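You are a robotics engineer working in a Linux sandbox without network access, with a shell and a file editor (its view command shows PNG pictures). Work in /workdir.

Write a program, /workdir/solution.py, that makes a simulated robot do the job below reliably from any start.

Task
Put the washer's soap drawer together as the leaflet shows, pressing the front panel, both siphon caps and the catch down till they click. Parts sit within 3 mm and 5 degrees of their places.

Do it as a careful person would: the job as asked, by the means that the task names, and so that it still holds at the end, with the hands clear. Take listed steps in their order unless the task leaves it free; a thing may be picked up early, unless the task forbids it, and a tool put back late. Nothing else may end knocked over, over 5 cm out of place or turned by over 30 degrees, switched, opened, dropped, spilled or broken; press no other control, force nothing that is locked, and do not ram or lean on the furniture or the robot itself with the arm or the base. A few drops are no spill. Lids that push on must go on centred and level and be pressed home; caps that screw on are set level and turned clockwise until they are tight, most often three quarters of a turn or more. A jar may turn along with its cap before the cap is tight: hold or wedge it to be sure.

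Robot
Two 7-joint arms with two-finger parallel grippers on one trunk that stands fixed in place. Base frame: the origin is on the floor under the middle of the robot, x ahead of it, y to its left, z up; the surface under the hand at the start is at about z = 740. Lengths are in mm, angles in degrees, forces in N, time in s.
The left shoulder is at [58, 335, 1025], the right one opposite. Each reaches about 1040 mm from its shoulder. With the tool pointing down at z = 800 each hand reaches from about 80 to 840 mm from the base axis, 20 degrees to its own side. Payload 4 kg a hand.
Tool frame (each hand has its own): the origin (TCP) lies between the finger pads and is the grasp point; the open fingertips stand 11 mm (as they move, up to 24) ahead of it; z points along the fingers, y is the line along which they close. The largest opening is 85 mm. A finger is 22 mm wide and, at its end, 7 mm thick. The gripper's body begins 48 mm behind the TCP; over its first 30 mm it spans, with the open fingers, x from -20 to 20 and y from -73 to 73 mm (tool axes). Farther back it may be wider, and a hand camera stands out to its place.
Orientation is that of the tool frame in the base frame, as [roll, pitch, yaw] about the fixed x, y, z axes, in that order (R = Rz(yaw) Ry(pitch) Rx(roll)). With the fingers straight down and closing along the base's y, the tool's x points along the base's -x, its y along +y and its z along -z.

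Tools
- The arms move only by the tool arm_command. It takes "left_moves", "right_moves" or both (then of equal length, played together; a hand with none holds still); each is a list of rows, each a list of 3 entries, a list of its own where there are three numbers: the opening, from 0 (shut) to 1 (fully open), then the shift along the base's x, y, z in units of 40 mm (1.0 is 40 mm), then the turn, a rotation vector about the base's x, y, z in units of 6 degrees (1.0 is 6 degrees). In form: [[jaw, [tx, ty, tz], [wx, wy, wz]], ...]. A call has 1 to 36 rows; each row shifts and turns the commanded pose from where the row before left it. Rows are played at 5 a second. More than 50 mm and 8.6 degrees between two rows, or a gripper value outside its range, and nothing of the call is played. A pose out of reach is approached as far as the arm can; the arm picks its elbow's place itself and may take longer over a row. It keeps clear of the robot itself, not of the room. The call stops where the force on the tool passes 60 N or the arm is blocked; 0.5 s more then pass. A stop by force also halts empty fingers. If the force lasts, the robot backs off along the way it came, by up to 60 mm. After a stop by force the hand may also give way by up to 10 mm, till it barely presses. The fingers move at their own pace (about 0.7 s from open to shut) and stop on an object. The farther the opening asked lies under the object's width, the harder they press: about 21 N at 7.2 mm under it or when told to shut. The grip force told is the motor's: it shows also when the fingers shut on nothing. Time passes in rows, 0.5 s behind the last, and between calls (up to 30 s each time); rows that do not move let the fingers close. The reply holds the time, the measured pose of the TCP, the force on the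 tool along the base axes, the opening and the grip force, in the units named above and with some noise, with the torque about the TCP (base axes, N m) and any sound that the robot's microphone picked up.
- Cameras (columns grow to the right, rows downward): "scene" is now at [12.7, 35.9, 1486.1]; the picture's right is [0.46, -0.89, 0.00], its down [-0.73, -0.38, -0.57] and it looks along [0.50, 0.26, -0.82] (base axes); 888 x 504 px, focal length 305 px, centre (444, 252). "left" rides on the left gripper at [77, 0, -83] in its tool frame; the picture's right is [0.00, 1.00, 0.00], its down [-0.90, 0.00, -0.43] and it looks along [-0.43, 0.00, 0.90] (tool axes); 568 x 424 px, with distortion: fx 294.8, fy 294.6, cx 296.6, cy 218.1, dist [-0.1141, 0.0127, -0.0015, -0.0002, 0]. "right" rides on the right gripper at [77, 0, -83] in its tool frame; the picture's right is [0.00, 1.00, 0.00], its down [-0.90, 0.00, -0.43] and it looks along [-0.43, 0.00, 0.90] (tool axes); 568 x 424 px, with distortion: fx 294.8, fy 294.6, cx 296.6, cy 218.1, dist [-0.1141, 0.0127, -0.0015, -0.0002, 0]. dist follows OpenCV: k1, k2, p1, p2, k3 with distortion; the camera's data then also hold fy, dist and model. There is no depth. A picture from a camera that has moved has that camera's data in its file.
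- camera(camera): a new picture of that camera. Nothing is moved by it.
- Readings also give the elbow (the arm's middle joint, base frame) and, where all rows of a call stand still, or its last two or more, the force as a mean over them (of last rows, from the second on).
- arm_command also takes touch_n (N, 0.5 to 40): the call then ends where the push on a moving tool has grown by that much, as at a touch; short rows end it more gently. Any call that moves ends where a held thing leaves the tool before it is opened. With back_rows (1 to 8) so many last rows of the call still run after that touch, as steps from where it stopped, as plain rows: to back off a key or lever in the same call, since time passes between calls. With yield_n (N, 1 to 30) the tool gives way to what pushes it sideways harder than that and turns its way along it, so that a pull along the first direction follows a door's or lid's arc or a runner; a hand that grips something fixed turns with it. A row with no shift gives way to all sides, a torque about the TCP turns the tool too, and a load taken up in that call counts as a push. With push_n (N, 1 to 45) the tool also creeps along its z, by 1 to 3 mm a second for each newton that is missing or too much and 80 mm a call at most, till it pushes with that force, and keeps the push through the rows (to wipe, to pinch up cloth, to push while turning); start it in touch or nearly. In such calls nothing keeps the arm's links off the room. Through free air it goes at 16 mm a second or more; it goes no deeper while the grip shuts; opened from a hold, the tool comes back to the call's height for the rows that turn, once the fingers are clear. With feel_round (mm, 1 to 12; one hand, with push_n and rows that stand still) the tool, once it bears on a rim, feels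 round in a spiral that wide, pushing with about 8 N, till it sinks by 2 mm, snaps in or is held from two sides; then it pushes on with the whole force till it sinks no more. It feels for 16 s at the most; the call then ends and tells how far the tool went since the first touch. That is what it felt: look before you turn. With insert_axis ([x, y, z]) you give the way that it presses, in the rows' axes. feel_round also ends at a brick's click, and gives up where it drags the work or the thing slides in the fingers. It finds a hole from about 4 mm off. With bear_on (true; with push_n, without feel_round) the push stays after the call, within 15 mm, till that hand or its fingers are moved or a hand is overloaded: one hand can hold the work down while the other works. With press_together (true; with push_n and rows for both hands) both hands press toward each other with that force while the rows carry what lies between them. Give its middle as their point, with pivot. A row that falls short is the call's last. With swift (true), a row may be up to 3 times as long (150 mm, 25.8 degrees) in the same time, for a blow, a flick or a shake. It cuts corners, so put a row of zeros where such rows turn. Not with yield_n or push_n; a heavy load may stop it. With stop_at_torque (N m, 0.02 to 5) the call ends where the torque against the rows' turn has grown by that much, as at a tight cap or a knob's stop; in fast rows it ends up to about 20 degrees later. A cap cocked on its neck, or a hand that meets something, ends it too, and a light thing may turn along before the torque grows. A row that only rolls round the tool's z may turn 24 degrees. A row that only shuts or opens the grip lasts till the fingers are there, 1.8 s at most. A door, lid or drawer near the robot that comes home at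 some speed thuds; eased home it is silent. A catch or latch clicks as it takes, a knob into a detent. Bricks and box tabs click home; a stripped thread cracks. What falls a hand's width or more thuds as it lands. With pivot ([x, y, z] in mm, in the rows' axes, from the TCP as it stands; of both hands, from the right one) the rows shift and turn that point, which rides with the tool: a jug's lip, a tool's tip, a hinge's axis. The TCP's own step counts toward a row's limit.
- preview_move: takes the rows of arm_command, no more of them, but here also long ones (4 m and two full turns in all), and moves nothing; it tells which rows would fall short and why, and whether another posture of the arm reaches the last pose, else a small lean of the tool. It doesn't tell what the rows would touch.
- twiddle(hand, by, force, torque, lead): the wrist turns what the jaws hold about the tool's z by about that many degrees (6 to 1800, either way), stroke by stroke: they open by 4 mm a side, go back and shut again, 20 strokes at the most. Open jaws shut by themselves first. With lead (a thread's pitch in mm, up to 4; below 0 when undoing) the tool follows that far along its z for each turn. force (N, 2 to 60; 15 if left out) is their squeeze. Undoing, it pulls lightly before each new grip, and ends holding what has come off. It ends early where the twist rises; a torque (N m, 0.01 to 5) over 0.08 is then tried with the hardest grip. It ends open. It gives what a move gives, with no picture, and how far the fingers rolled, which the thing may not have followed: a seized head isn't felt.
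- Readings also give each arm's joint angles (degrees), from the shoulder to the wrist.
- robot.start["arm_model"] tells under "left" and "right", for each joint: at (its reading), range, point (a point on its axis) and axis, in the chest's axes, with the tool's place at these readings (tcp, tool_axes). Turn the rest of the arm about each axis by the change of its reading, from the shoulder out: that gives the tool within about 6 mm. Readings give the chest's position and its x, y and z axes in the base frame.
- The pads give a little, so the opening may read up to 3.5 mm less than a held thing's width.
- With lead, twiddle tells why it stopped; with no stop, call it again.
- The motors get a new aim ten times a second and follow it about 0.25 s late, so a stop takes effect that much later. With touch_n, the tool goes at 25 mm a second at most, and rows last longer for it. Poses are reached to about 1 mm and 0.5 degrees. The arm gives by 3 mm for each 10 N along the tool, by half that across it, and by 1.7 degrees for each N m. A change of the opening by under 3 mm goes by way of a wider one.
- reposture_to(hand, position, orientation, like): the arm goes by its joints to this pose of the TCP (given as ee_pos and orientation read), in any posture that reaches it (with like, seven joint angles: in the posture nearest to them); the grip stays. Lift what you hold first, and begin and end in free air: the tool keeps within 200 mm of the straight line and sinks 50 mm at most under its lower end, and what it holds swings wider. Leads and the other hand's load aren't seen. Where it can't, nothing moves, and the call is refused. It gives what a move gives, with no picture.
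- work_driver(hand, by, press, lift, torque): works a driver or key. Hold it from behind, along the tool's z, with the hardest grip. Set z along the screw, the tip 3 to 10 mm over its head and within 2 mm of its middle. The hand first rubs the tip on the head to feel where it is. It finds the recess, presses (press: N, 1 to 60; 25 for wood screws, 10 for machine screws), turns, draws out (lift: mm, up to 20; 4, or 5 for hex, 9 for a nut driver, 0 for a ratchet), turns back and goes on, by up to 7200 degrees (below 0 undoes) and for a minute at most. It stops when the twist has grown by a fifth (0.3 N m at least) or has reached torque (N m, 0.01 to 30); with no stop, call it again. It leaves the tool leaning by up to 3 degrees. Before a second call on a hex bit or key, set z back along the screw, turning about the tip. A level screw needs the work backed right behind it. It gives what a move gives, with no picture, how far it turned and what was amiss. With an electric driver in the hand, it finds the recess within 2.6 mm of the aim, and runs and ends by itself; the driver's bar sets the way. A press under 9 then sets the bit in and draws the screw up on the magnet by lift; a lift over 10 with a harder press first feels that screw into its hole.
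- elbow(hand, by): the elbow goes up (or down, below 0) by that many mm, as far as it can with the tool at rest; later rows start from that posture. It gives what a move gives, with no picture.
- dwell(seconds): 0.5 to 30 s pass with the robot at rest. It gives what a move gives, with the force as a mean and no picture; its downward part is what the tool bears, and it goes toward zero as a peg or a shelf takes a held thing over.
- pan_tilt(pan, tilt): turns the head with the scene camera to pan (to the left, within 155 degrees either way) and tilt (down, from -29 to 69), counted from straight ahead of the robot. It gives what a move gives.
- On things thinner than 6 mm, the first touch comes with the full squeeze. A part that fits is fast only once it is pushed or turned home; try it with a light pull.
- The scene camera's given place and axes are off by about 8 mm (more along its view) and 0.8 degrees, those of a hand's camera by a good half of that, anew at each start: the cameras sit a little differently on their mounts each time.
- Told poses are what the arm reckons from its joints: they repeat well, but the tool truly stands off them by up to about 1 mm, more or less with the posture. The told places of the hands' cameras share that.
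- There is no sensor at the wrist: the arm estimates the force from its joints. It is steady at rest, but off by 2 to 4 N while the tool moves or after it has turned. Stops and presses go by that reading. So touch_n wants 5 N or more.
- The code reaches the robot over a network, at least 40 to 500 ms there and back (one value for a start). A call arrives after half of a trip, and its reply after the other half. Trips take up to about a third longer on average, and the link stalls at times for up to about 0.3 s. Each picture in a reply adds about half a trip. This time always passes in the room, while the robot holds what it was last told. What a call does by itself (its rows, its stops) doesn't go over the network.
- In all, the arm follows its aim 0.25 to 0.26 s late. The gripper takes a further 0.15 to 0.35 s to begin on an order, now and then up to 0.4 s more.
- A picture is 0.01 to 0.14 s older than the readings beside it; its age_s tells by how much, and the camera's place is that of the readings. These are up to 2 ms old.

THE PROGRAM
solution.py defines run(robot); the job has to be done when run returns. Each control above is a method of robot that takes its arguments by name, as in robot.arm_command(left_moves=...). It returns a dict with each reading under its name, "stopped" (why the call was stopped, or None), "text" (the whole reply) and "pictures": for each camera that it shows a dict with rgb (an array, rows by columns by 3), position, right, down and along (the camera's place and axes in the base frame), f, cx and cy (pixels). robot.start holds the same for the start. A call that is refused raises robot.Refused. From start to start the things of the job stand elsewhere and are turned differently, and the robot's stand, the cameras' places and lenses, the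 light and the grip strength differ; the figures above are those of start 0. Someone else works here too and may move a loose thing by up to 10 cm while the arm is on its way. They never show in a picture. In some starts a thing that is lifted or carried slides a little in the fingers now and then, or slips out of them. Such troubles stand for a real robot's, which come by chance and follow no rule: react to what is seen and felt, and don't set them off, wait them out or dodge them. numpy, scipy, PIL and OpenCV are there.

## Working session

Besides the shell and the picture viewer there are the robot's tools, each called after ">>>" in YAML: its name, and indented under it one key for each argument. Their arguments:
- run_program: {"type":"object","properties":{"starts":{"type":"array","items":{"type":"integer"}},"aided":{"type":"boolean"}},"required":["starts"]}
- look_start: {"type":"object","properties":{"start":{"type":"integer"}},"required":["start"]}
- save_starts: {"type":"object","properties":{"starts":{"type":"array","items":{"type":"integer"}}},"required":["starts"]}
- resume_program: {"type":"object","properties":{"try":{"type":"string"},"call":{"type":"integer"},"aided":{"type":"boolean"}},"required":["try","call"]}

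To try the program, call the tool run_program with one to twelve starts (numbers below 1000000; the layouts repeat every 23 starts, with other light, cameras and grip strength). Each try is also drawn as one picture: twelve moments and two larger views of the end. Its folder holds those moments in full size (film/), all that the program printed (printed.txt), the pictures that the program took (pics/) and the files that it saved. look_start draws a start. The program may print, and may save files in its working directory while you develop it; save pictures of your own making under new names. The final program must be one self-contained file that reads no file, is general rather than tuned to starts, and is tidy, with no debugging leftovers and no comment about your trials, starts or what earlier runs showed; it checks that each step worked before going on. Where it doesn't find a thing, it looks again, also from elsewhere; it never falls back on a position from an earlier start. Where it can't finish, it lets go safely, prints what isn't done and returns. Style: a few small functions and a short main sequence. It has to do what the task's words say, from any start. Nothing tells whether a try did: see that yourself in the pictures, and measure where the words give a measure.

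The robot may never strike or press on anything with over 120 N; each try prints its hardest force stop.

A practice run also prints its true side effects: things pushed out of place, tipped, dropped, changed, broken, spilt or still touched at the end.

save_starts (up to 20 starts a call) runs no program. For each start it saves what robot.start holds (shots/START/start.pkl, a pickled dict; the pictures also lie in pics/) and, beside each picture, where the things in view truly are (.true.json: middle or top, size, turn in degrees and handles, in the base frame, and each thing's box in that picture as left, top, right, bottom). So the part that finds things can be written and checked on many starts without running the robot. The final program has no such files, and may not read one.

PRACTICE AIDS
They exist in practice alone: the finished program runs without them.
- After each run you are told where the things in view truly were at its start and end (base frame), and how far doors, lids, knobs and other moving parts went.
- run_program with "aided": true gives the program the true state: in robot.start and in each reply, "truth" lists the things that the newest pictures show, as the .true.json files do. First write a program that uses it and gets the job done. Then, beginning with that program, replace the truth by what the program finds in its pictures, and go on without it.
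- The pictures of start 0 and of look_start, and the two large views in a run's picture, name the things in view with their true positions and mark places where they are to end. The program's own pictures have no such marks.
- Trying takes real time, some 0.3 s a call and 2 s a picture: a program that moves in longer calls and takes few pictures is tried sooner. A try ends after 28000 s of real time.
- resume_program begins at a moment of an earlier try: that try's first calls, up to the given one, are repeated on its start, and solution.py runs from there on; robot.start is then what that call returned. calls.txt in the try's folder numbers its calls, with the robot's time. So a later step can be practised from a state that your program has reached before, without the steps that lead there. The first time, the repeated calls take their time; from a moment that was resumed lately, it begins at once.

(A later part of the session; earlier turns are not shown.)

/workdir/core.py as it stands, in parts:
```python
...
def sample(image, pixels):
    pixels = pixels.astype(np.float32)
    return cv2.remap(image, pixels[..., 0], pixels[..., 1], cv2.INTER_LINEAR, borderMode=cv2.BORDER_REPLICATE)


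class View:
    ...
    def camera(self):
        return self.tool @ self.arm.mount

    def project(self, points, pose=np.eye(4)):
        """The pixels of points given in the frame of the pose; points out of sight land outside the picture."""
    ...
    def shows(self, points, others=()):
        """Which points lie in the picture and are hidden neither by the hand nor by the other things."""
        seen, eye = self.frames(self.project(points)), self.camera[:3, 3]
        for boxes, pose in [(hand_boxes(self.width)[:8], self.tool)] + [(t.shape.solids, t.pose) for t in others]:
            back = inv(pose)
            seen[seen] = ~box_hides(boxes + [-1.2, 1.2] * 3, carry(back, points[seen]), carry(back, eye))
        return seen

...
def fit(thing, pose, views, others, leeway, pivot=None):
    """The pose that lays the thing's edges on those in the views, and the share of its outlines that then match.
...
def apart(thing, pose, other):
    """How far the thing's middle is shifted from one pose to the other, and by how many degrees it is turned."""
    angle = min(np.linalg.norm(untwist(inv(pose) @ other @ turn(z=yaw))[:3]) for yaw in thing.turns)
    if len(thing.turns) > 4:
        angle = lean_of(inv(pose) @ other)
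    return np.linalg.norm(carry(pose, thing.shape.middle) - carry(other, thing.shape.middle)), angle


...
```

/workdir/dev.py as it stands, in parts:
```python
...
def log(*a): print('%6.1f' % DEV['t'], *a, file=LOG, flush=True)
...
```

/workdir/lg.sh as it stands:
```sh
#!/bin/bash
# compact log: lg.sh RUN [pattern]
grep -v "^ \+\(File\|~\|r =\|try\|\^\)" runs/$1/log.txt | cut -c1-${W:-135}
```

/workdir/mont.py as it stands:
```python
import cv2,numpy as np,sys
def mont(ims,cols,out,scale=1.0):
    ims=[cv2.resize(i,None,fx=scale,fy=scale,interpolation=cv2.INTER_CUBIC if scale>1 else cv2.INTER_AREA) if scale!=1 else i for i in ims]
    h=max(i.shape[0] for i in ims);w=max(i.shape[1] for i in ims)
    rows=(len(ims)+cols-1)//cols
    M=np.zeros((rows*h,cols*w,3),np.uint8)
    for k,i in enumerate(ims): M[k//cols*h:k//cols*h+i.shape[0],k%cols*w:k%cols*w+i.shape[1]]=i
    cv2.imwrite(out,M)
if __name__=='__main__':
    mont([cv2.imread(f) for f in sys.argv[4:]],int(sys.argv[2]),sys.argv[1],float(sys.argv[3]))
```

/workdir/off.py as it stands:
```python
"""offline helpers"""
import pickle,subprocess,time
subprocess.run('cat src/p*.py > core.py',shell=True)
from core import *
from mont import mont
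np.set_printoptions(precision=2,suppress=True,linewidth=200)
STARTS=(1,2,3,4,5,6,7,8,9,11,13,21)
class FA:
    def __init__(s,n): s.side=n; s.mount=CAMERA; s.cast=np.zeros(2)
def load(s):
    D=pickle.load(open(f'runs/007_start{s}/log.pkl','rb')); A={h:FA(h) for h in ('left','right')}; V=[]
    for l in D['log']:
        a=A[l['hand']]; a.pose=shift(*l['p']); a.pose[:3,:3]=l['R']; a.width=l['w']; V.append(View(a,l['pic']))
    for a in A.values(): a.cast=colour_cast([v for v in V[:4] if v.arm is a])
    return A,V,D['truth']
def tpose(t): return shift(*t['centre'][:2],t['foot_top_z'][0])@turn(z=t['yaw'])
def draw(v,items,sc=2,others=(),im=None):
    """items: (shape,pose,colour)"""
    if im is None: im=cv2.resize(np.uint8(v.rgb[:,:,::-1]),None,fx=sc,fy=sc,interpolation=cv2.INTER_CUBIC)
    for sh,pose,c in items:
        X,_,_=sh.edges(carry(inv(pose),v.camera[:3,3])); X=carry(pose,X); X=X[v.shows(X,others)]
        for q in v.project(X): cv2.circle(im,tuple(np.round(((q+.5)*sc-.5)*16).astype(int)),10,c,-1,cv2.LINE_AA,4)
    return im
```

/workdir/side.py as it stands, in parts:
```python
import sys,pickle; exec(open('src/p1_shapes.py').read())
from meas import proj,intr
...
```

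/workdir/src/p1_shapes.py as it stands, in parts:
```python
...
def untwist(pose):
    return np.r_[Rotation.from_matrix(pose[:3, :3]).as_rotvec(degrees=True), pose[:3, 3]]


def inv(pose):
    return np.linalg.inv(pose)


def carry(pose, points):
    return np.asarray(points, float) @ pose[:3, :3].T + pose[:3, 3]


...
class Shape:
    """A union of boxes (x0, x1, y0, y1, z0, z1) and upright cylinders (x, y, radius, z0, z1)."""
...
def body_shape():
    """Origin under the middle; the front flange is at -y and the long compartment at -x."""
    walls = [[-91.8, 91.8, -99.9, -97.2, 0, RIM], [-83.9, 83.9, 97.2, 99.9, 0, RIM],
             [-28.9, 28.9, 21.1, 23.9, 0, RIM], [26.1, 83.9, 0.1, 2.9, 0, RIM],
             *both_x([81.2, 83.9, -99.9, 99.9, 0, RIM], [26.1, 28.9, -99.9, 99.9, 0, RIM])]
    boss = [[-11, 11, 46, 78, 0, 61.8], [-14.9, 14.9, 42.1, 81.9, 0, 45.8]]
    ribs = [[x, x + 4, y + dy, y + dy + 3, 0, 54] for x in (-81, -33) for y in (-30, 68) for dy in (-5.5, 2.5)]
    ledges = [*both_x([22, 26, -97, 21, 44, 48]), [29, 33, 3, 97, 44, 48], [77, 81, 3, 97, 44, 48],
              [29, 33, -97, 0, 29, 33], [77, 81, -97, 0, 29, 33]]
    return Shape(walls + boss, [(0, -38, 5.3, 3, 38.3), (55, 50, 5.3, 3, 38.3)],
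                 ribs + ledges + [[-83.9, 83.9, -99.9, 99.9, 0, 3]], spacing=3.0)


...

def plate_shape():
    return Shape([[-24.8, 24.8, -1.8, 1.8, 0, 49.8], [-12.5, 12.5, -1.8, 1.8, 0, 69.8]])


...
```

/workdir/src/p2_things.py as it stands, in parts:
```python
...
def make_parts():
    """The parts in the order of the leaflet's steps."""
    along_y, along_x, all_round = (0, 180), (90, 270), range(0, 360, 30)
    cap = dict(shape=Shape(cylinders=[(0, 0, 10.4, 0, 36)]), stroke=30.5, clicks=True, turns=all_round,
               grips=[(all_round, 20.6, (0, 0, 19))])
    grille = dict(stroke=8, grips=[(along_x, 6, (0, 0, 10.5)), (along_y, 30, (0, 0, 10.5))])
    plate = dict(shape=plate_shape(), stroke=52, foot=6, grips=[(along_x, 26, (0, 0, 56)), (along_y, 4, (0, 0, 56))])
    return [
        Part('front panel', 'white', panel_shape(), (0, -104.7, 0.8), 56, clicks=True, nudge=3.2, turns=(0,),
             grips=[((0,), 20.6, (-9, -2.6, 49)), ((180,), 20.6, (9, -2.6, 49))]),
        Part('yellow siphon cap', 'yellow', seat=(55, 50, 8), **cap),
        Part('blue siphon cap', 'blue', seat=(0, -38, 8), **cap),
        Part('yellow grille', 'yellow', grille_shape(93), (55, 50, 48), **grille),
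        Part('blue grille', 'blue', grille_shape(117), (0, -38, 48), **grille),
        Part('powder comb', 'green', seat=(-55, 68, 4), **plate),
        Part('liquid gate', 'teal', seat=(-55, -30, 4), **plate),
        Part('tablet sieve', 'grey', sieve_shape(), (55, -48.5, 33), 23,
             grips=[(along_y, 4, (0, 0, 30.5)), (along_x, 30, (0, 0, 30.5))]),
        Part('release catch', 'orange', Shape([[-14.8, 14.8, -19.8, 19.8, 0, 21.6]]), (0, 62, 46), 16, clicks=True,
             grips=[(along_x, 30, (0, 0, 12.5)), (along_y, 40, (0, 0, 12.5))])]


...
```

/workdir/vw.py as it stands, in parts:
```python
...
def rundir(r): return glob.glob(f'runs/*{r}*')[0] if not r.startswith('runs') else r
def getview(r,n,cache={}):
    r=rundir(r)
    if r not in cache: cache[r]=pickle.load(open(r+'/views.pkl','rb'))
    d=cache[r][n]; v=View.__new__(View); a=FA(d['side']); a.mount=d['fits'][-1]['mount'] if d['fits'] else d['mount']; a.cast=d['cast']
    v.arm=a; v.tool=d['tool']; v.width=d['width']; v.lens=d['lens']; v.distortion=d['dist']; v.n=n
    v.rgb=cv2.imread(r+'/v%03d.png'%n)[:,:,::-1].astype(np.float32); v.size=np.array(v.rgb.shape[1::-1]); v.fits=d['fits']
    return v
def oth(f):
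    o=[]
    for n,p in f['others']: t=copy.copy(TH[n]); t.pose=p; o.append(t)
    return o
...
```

View /workdir/v/a.png

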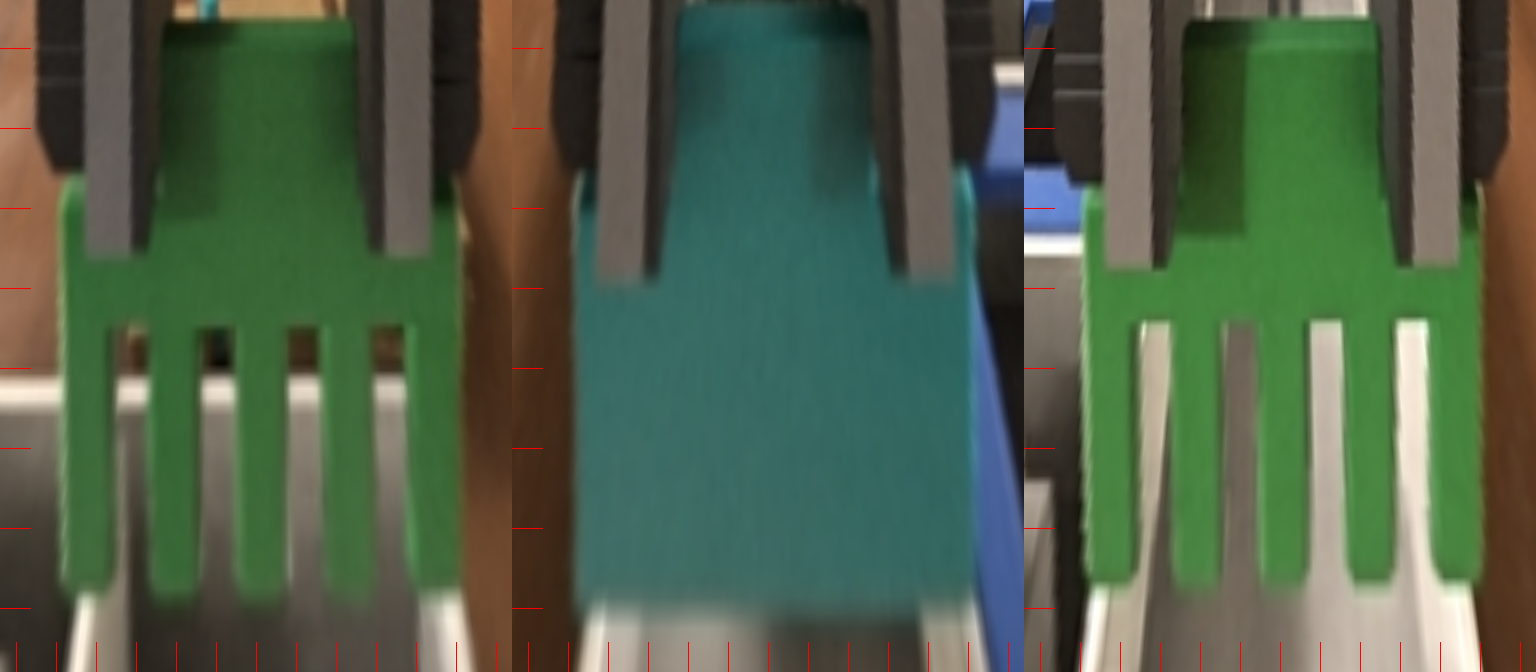

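```bash
cd /workdir; python3 - <<'EOF'
p='src/p1_shapes.py'; s=open(p).read()
s=s.replace("for y in (-30, 68)","for y in (-30, 65)")
s=s.replace('''def plate_shape():
    return Shape([[-24.8, 24.8, -1.8, 1.8, 0, 49.8], [-12.5, 12.5, -1.8, 1.8, 0, 69.8]])
''','''def plate_shape(teeth):
    """A plate with a tab on top, and teeth of that length at its foot."""
    return Shape([[-24.8, 24.8, -1.8, 1.8, teeth, 49.8], [-12.5, 12.5, -1.8, 1.8, teeth, 69.8]]
                 + [[x - 2.8, x + 2.8, -1.8, 1.8, 0.6, 49.8] for x in range(-22, 23, 11) if teeth])
''')
open(p,'w').write(s)
p='src/p2_things.py'; s=open(p).read()
s=s.replace("dict(shape=plate_shape(), stroke=52","dict(stroke=52").replace("'green', seat=(-55, 68, 4)","'green', plate_shape(36), (-55, 65, 4)").replace("'teal', seat=(-55, -30, 4)","'teal', plate_shape(0), (-55, -30, 4)")
open(p,'w').write(s)
EOF
cat > t15.py <<'EOF'
"""refit logged held fits: t15.py name runs..."""
from vw import *
name=sys.argv[1]
for r in sys.argv[2:]:
    D=pickle.load(open(rundir(r)+'/views.pkl','rb'))
    ns=[n for n,d in enumerate(D) if any(f['name']==name and f['pivot'] is not None for f in d['fits'])]
    for n in ns[:3:2]:
        v=getview(r,n); f=[f for f in v.fits if f['name']==name][0]
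        p,m=fit(TH[name],f['start'],[v],oth(f),f['leeway'],f['pivot']); pv=f['pivot']
        tip=carry(inv(f['start'])@p,[0,0,0])
        print(r,n,untwist(inv(pv)@p@inv(f['start'])@pv),'foot',tip,'%.2f (was %.2f)'%(m,f['match']))
EOF
python3 t15.py "powder comb" 016_start46 016_start47 016_start50 016_start51 016_start52 016_start53 015_start14 015_start2;python3 t15.py "liquid gate" 016_start46  016_start50 016_start51 016_start52  015_start14 015_start2
```

```text
016_start46 52 [ 0.21 -0.3   0.12  0.42 -0.63  0.11] foot [ 0.92 -0.07  0.01] 0.62 (was 0.39)
016_start46 66 [-0.39 -0.79  0.23  0.42 -0.53  0.11] foot [-0.16 -0.5   0.01] 0.63 (was 0.40)
016_start47 58 [-0.12  0.14 -0.09  0.6   0.36  0.1 ] foot [0.53 0.76 0.16] 0.51 (was 0.31)
016_start47 72 [ 0.19  0.39  0.26  0.46 -1.46  0.05] foot [-1.79  0.9   0.13] 0.50 (was 0.27)
016_start50 52 [ 0.27 -1.17 -0.25  0.65 -0.26 -0.56] foot [0.55 0.65 0.58] 0.95 (was 0.76)
016_start50 54 [ 0.26 -1.25  0.01  0.77 -0.05 -0.63] foot [0.33 0.62 0.65] 0.96 (was 0.85)
016_start51 52 [-0.13  0.54 -0.11  0.23  0.52  0.02] foot [0.73 0.85 0.15] 0.78 (was 0.72)
016_start51 54 [-0.11  0.66 -0.11  0.26  0.44  0.04] foot [0.62 1.03 0.17] 0.46 (was 0.43)
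016_start52 52 [-0.33 -0.86 -0.25  0.55  0.45 -0.33] foot [ 0.82 -0.41  0.33] 0.89 (was 0.77)
016_start52 54 [-0.19 -0.72  0.07  0.76  0.25 -0.47] foot [ 0.46 -0.05  0.47] 0.91 (was 0.85)
016_start53 58 [ 0.03 -1.07 -0.19  0.55  0.51 -0.25] foot [ 0.47 -0.65  0.27] 0.87 (was 0.71)
015_start14 58 [ 0.07 -1.15  0.07  0.63 -0.48 -0.06] foot [0.57 0.68 0.08] 0.79 (was 0.70)
015_start14 60 [ 0.05 -0.84  0.19  0.7  -0.71 -0.15] foot [0.77 0.25 0.17] 0.95 (was 0.89)
016_start46 82 [-0.12 -0.45 -0.19  0.27  0.01 -0.31] foot [-0.15  0.24  0.32] 0.99 (was 0.99)
016_start46 84 [-0.13 -0.22  0.11  0.12  0.29  0.08] foot [-0.43  0.12 -0.08] 0.64 (was 0.64)
016_start50 88 [-0.   -1.06 -0.01  0.61  0.19 -0.77] foot [-0.19  0.58  0.77] 1.00 (was 1.00)
016_start50 90 [-0.09 -1.01 -0.08  0.45  0.11 -0.31] foot [-0.22  0.69  0.31] 0.88 (was 0.88)
016_start51 72 [ 0.03  2.04 -0.05  0.02 -0.   -0.05] foot [-0.02  2.47  0.14] 0.99 (was 0.99)
016_start51 74 [ 0.04  0.49 -0.08  0.04  0.   -0.01] foot [-0.01  0.63  0.03] 0.57 (was 0.57)
016_start52 96 [ 0.22 -0.31  0.    0.38 -0.63 -0.42] foot [0.88 0.05 0.47] 1.00 (was 1.00)
016_start52 98 [ 0.09  0.1   0.23  0.   -0.76  0.14] foot [ 0.89 -0.13 -0.14] 0.78 (was 0.78)
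015_start14 66 [-0.12 -0.67  0.4   0.5   0.2  -0.39] foot [ 0.33 -0.27  0.39] 1.00 (was 1.00)
015_start14 68 [-0.16 -0.18  0.56  0.03  0.21  0.06] foot [ 0.4  -0.18 -0.07] 0.80 (was 0.80)
```

```bash
cd /workdir; cat > t16.py <<'EOF'
"""post-release fits relative to the seat"""
from vw import *
for r in sys.argv[1:]:
    D=pickle.load(open(rundir(r)+'/views.pkl','rb')); o=[]
    for n,d in enumerate(D):
        if d['fits'] and list(d['fits'][-1]['leeway'])==[3,3,2,2,2,6]:
            v=getview(r,n); name=v.fits[-1]['name']; t=TH[name]; B=v.fits[-2]['pose']; seat=B@t.seat
            p,m=fit(t,seat,[v],oth(v.fits[-1]),[3,3,3,7,9,5])
            o.append('%s %s %.0f° m%.2f'%(name[:1]+name.split()[-1][:3],np.round(carry(inv(seat)@p,t.shape.middle)-t.shape.middle,1),apart(t,seat,p)[1],m))
    print(r,*o,sep='\n   ')
EOF
python3 t16.py 016_start46 016_start50 016_start52; for s in 46 47 50 51 52 53; do ./lg.sh 016_start$s | grep "  down\|press\|snap\|click" | sed 's/.*down \[.* \(-\?[0-9.]*\) *\] F.*/d\1/; s/.*press \([0-9]*\) \[.* \(-\?[0-9.]*\) *\] F.*/p\1:\2/; s/.*heard: \([a-z]*\).*/\1/' | tr '\n' ' '; echo; done
```

```text
016_start46
   fpan [-0.3  1.1  1.3] 2° m0.98
   ycap [0.2 0.  0.1] 1° m0.63
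   bcap [-0.7  0.6 -1.3] 1° m0.57
   ygri [ 0.1 -0.4 -0.1] 1° m0.90
   bgri [ 0.1  0.  -0.4] 1° m0.83
   pcom [-1.5  8.8  0.7] 3° m0.16
   lgat [-0.8  1.5  1. ] 0° m0.53
   tsie [-4.  -0.7  3.6] 2° m0.83
   rcat [ 0.1 -0.1  0.6] 1° m1.00
016_start50
   fpan [0.6 0.1 2.1] 1° m0.98
   ycap [-0.1 -0.   0.3] 1° m0.67
   bcap [-0.2 -0.   0.5] 1° m0.55
   ygri [ 0.1  0.1 -0.3] 0° m0.89
   bgri [-0.4  0.4 -0. ] 0° m0.89
   pcom [-0.1  0.5  1.6] 0° m0.40
   lgat [0.2 0.6 0.4] 1° m0.74
   tsie [-3.1 -1.   6.3] 4° m0.94
   rcat [-0.1 -0.1  0.5] 1° m1.00
016_start52
   fpan [0.5 0.4 2.2] 1° m0.99
   ycap [-0.5  0.   1.1] 1° m0.69
   bcap [-0.1 -0.2  0.7] 0° m0.48
   ygri [0.3 0.1 0.5] 1° m0.95
   bgri [-0.1  0.   0.2] 1° m0.85
   pcom [-0.4 -2.1  3.3] 0° m0.21
   lgat [-0.2 -0.9  1.9] 1° m0.59
   tsie [-2.5  0.9  5.2] 3° m0.94
   rcat [0.1 0.5 1.1] 1° m1.00
d p16:-3.9 snap p28:-0.3 d-1.1 snap p16:0.1 d snap p16:0.1 d-0.8 d-1.1 d-47.9 d-46.8 d0.9 d0.7 d-1.1 snap d0.1 
d-5.4 p16: snap p28:0.4 d-1.5 snap p16:0.1 d-1.3 snap p16: d-0.6 d-0.3 
d-1.6 snap p16:-1.5 d-1.1 snap p16:0.2 d-0.4 snap p16:0.4 d-0.6 d-0.4 d-50.6 d-50.2 d-50.4 d-50.2 d-49.8 d-50.2 d0.2 d-0.1 d snap d-0.2 
d-3.3 p16:-2.8 snap p28:-0.6 d-1.1 snap p16:-0.2 d-1.4 snap p16:-0.3 d-1.1 d-0.3 d-38.7 d-38.2 d-37.4 d-0.9 d-0.2 d-1.6 snap d-0.4 
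d-4.6 p16:-4.2 p28:-3.8 snap p40:-0.5 d-1.6 snap p16:-0.1 d-0.6 snap p16:0.2 d-0.4 d-0.7 d-50.5 d-50.6 d-12.7 d-50.7 d-50.5 d-50.6 d d-50.2 d-0.6 d-0.1 d snap d-0.2 
d-5.4 snap p16: d-0.7 snap p16:0.5 d-0.8 snap p16:0.5 d-0.6 d 
```

```bash
cd /workdir; ls v | head -50; python3 -c "
import pickle
D=pickle.load(open('runs/016_start51/views.pkl','rb')); print(len(D))"; python3 vw.py 016_start51 1.6 2 - 88r 90r 91r 97r 2>&1 | tail -1
```

```text
a.png
b.png
94
IndexError: list index out of range
```

View /workdir/runs/016_start51/film.png

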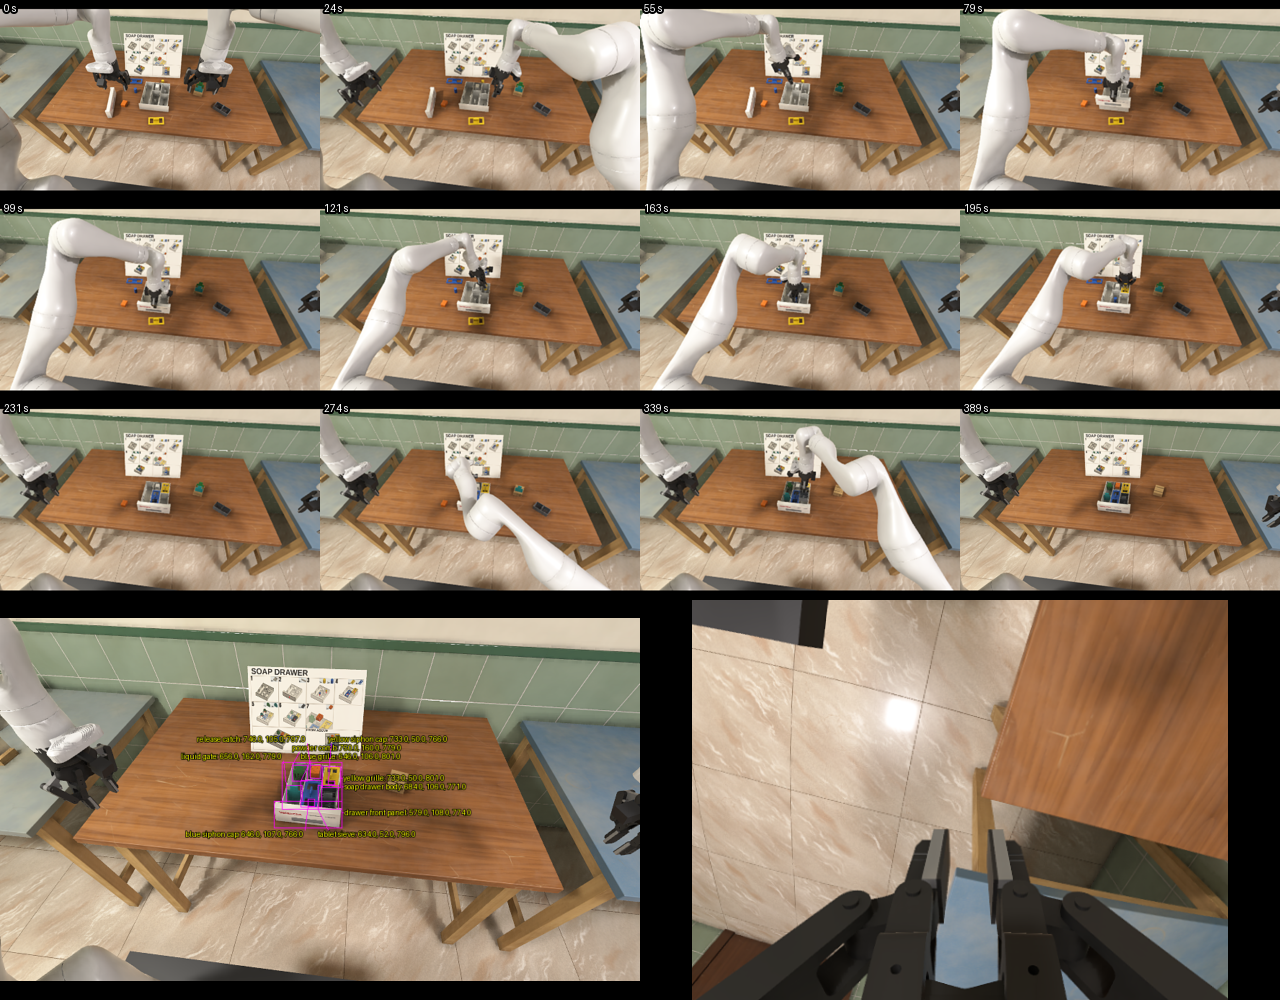

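```bash
cd /workdir; python3 - <<'EOF'
import pickle,cv2,numpy as np
for r in ('005_start14','006_start14'):
    import os; print(os.listdir('runs/'+r), len(os.listdir('runs/'+r+'/pics')))
EOF
ls runs/004_start0/pics runs/003_start0/pics | grep png | tr '\n' ' '; cat e2.py | head -30
```

```text
['film', 'calls.txt', 'solution.py', 'printed.txt', 'pics', 'film.png'] 26
['film', 'calls.txt', 'solution.py', 'printed.txt', 'pics', 'log.pkl', 'film.png'] 80
000_left.png 000_right.png 000_scene.png 003_left.png 006_left.png 008_left.png 011_left.png 013_left.png 000_left.png 000_right.png 000_scene.png 003_left.png 006_left.png 008_left.png 010_left.png 012_left.png 015_left.png 017_left.png 020_left.png 022_left.png 026_left.png def snap(A,tag):
    A.st['r']=A.r.dwell(seconds=0.5)
    pic=A.look()
    A.st.setdefault('log',[]).append(dict(tag=tag,hand=A.n,p=A.p,R=A.R,pic=pic,w=A.st['r'][A.n+'_gripper_width'],q=A.st['r'][A.n+'_joint angles']))
def reachview(A,c,da,lean,dist):
    s=1 if A.n=='left' else -1; sh=np.array([58,335*s,1025.])
    psi=np.degrees(np.arctan2(c[1]-sh[1],c[0]-sh[0]))
    for extra in range(0,50,4):
        Rt=Rz(psi)@Ry(-(lean+extra))@Rz(s*da)@DOWN
        p=c-Rt@np.array([-0.3,0,0.954])*dist-Rt@CAM_P
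        if np.linalg.norm(p-309*Rt[:,2]-sh)<715: break
    A.go(p,Rt); snap(A,'cal')
def run(robot):
    st={'r':robot.start}
    L=Arm(robot,'left',st); R=Arm(robot,'right',st)
    T={t['name']:t for t in robot.start['truth']}
    for A,s in ((L,1),(R,-1)): A.go([470,250*s,1090],Rz(10*s)@DOWN)
    for A,s in ((L,1),(R,-1)): snap(A,'survey')
    for A,s in ((L,1),(R,-1)): A.go([700,230*s,1080],Rz(10*s)@Ry(-8)@DOWN); snap(A,'survey'); A.go([430,430*s,1060],Rz(30*s)@DOWN)
    c=np.array(T['soap drawer body']['centre']); c[2]=796
    for A,s in ((L,1),(R,-1)):
        for da,lean in ((25,-10),(100,5),(180,25)):
            reachview(A,c,da,lean,260)
        A.go([480,430*s,1060],Rz(90*s)@DOWN)
    pickle.dump(dict(log=st['log'],truth=T),open('log.pkl','wb'))
```

```bash
cd /workdir; python3 - <<'EOF'
import cv2,numpy as np,glob
from mont import mont
ims=[]
for f in sorted(glob.glob('runs/004_start0/pics/*left.png'))[1:]+sorted(glob.glob('runs/005_start14/pics/*.png'))[3:]:
    im=cv2.resize(cv2.imread(f),(284,212),interpolation=cv2.INTER_AREA); cv2.putText(im,f[5:8]+f[-14:-4],(4,16),0,.5,(0,255,0),1); ims.append(im)
mont(ims,5,'v/a.png')
EOF
```

```text
(no output)
```

View /workdir/v/a.png

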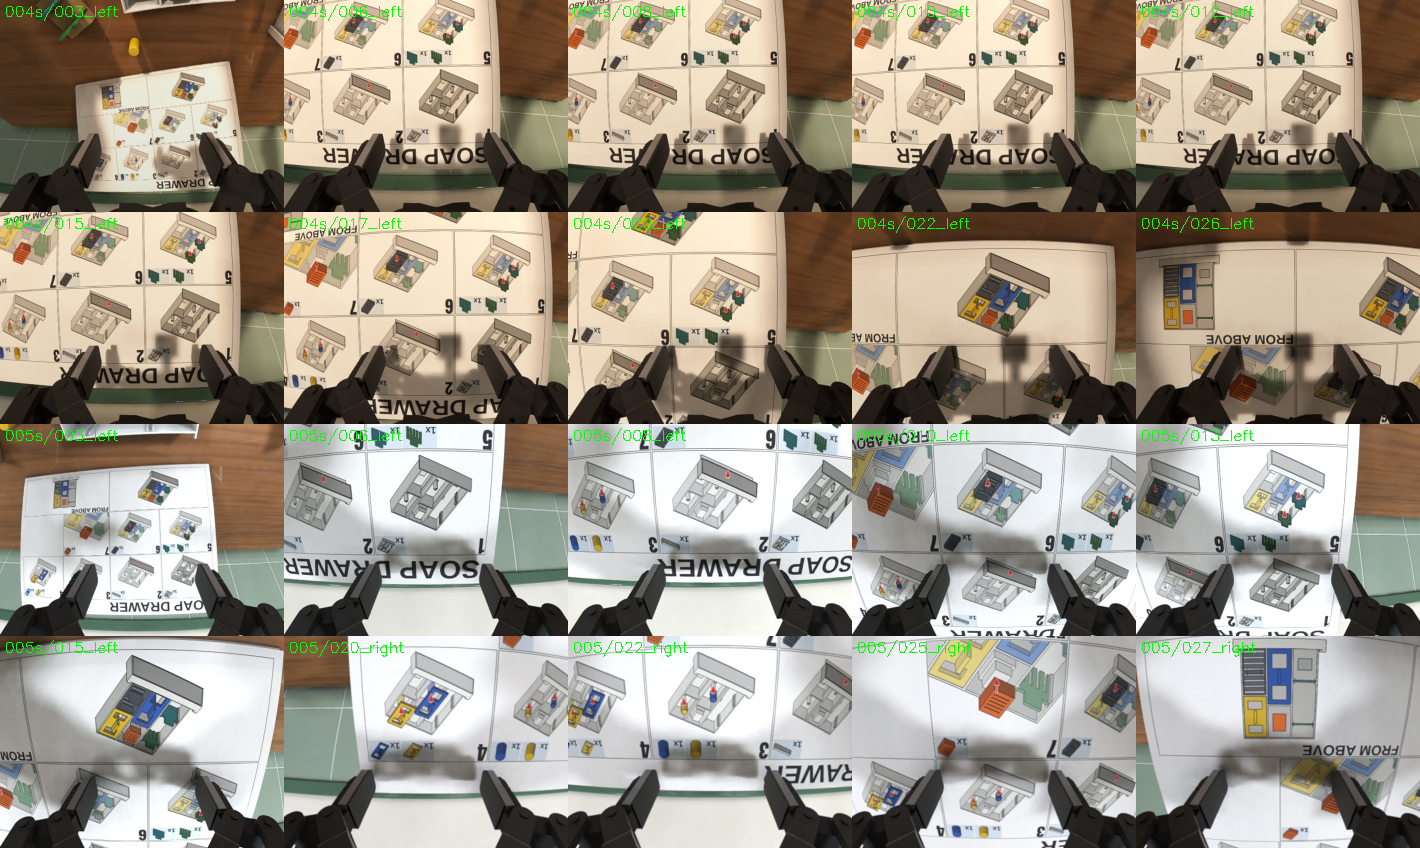

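```bash
cd /workdir; python3 - <<'EOF'
import cv2,numpy as np,glob
from mont import mont
def c(f,x0,y0,x1,y1,rot=True):
    im=cv2.imread(f)[y0:y1,x0:x1]; im=cv2.resize(im,(600,int(600*(y1-y0)/(x1-x0))),interpolation=cv2.INTER_CUBIC)
    return im[::-1,::-1].copy() if rot else im
P='runs/005_start14/pics/'
ims=[c(P+'015_left.png',180,40,420,240),c(P+'025_right.png',160,0,400,200),c('runs/016_start51/v087.png',104,20,464,320,False),c('runs/016_start51/v093.png',104,20,464,320,False)]
mont(ims,2,'v/a.png')
EOF
```

```text
(no output)
```

View /workdir/v/a.png

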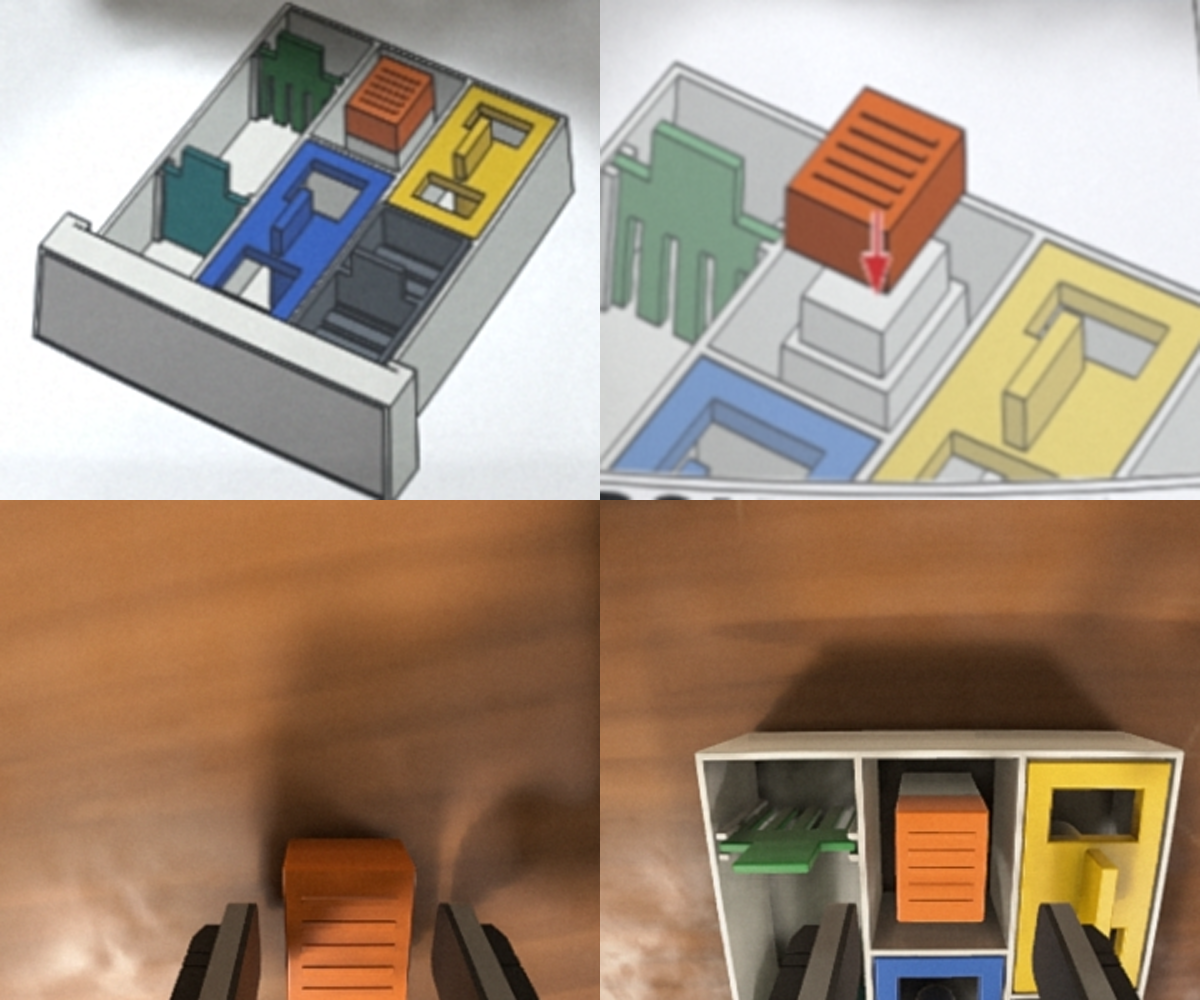

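```bash
cd /workdir; ./lg.sh 016_start51 | awk '/PICK tablet/{f=1} /PICK release/{f=0} f' | grep -v "fit drawer" | tail -9; python3 - <<'EOF'
import cv2,numpy as np,glob
from mont import mont
def c(f,x0,y0,x1,y1,rot=True):
    im=cv2.imread(f)[y0:y1,x0:x1]; im=cv2.resize(im,(600,int(600*(y1-y0)/(x1-x0))),interpolation=cv2.INTER_CUBIC)
    return im[::-1,::-1].copy() if rot else im
P='runs/005_start14/pics/'
ims=[c(P+'015_left.png',225,95,321,175),c('runs/016_start51/v085.png',134,100,434,350,False),c('runs/016_start51/v084.png',134,100,434,350,False),c('runs/016_start52/v102.png',134,100,434,350,False)]
mont(ims,2,'v/a.png')
EOF
```

```text
 340.4    fit tablet sieve v [82] [-0.1 -2.5  0.1 -0.1 -0.   4.6] 0.93
 341.6    fit tablet sieve v [83] [ 0.  -0.2 -0.1  0.1  0.   0. ] 0.92
 341.6    fit tablet sieve v [83] [ 0. -0. -0.  0.  0.  0.] 0.92
 342.7    fit tablet sieve v [84] [ 0.1 -0.1 -0.1  0.1  0.1 -0.1] 0.87
 342.7    fit tablet sieve v [84] [ 0. -0. -0.  0.  0. -0.] 0.87
 342.7    above [  0.1   0.2  -0.2   0.5   0.2 -25.6] F [-0.8 -0.3  0. ] w 4.1
 349.1    > right stopped in row 16 (right hand): TOUCH | 
 349.1    down [-0.1 -0.6  0.2  0.7 -0.5 -1.6] F [-0.5 -1.7  0.6] w 4.1
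 352.0    fit tablet sieve v [85] [ 0.6 -0.1 -0.   0.3  0.8  2.2] 0.98
```

View /workdir/v/a.png

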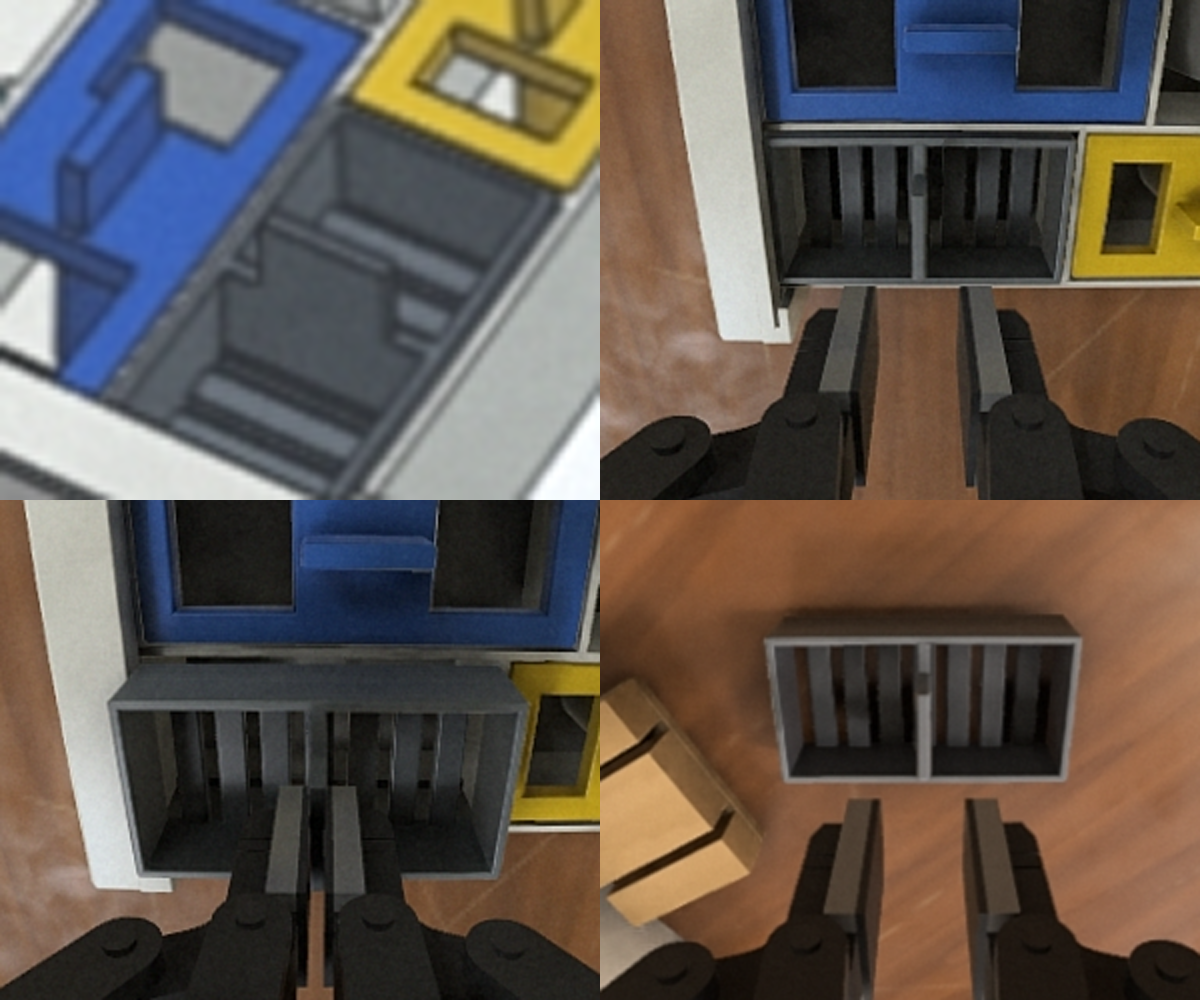

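```bash
cd /workdir; cat > t17.py <<'EOF'
from off import *
im=cv2.imread('runs/005_start14/pics/015_left.png')[40:240,180:420][::-1,::-1]
P=np.array([(-84,100,56,289,3),(84,100,56,568,115),(84,100,0,573,192),(-100,-117.6,66,38,245),(100,-117.6,66,385,402),(-100,-117.6,.8,33,335),(100,-117.6,.8,388,498),
(-15,82,68,385,56),(15,82,68,433,76),(15,42,68,397,125),(-15,42,68,346,104),(80.5,4,56,474,238)],float)
def pr(m,X):
    M=np.r_[m[:8],m[8:10],0,1].reshape(3,4); h=np.c_[X,np.ones(len(X))]@M.T
    w=1+(h[:,:2]-300)@m[8:10]*0; return h[:,:2]/h[:,2:]
r=least_squares(lambda m:(pr(m,P[:,:3])-P[:,3:]).ravel(),np.r_[1,1,0,300,1,-1,-1,300,0,0.]); print(r.fun.round(1))
k=4; out=[]
for z in (28,34):
    big=cv2.resize(im,None,fx=2.5*k,fy=2.5*k,interpolation=cv2.INTER_CUBIC)
    S=[((55,-48.5,z),[(-25,-47.3,28),(25,-47.3,28),(25,47.3,28),(-25,47.3,28),(-25,-47.3,28)]),((55,-48.5,z),[(-15,-2,28),(-15,-2,44),(15,-2,44),(15,-2,28)]),((0,-38,48),[(3,-15,8),(3,-15,26),(3,15,26),(3,15,8)]),((55,50,48),[(3,-15,8),(3,-15,26),(3,15,26),(3,15,8)]),((0,-38,48),[(25,-50,8),(25,58,8),(-25,58,8),(-25,-50,8)])]
    for o,L in S: cv2.polylines(big,[np.int32(pr(r.x,np.add(L,o))*k)],False,(0,0,255),1,cv2.LINE_AA)
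    out.append(cv2.resize(big[130*k:400*k,250*k:520*k],(700,700),interpolation=cv2.INTER_AREA))
mont(out,2,'v/a.png')
EOF
python3 t17.py
```

```text
[-0.6  0.9  2.2  2.5 -2.1  0.2 -2.7  0.5  1.   1.3  3.1  0.2 -1.2 -0.7 -0.6 -0.9  1.9 -0.5 -0.4 -0.9 -0.3 -0.9 -0.3 -1.8]
```

View /workdir/v/a.png

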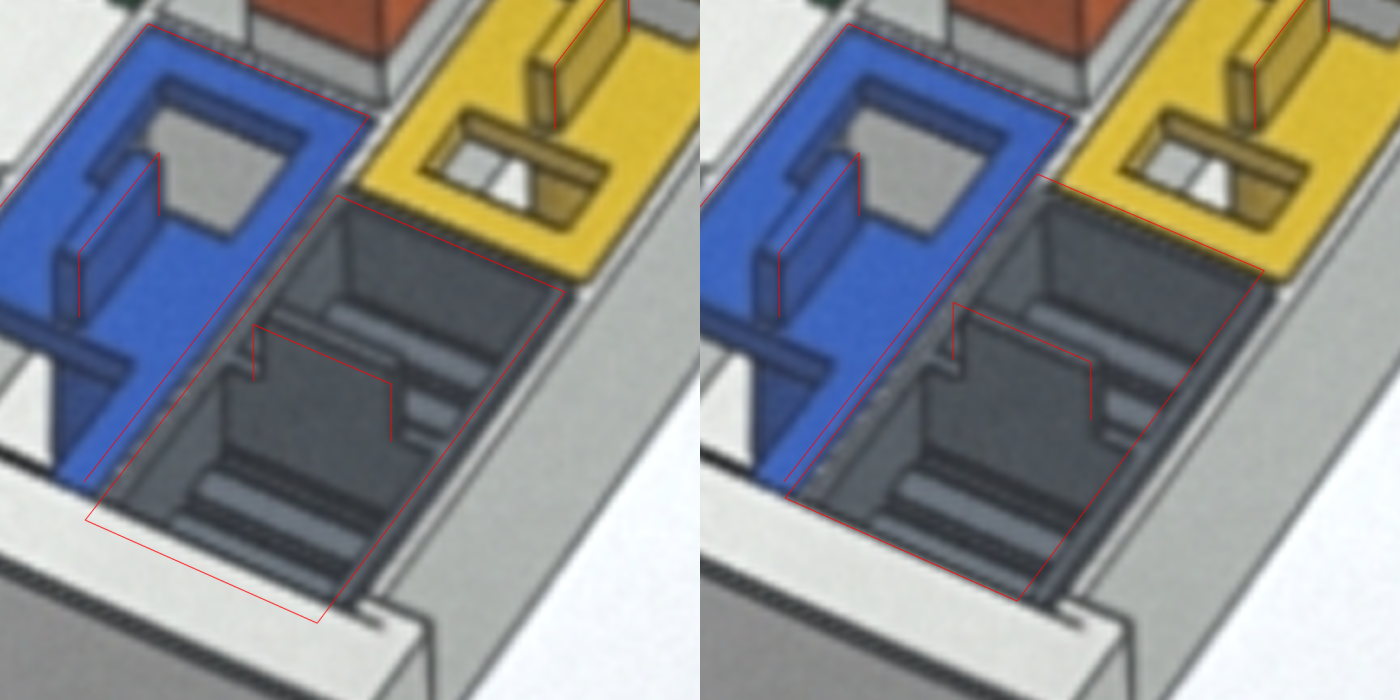

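```bash
cd /workdir; cat > t18.py <<'EOF'
from vw import *
V=[]
for r in '016_start46 016_start47 016_start50 016_start51 016_start52 016_start53 015_start2 015_start14'.split():
    D=pickle.load(open(rundir(r)+'/views.pkl','rb'))
    for n,d in enumerate(D[:45]):
        f=[f for f in d['fits'] if 'body' in f['name']]
        if n>=4 and f and f[-1]['match']>.75 and len(d['fits'])<6: v=getview(r,n); V.append((v,f[-1]['pose'],carry(inv(f[-1]['pose']),v.camera[:3,3]),f[-1]))
print(len(V))
ims=[]
for (x0,x1,y0,y1) in ((72,84,-85,-15),(26,38,-85,-15),(72,84,15,85)):
    xs=np.arange(x0,x1,.125); zs=np.arange(58,16,-.125); acc=0; cnt=0
    for v,B,e,f in V:
        if e[2]>330: continue
        X,Z=np.meshgrid(xs,zs); g=np.log(v.rgb.mean(2)+8); prof=0
        ys=np.linspace(y0,y1,12)
        if not v.shows(carry(B,[(xs.mean(),y,40) for y in ys]),oth(f)).all(): continue
        if not (x0>50 and e[0]<74 or x0<50 and e[0]>36): continue
        for y in ys: prof=prof+sample(g,v.project(np.dstack([X,0*X+y,Z]),B))/12
        prof=cv2.GaussianBlur(prof,(0,0),1.5); G=abs(np.gradient(prof,axis=1)); acc=acc+np.sqrt(G/G.max()); cnt+=1
    print(cnt); im=cv2.applyColorMap(np.uint8(255*(acc/acc.max())**2),cv2.COLORMAP_INFERNO); im=cv2.resize(im,None,fx=2.5,fy=2.5)
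    for z in range(20,58,2): cv2.putText(im,'-%d'%z,(0,int((58-z)*20)+4),0,.4,(255,255,255),1)
    for x in range(x0+1,x1,2): cv2.putText(im,'|%d'%x,(int((x-x0)*20)-2,12),0,.4,(255,255,255),1)
    ims.append(im)
mont(ims,3,'v/a.png')
EOF
python3 t18.py
```

```text
196
66
42
68
```

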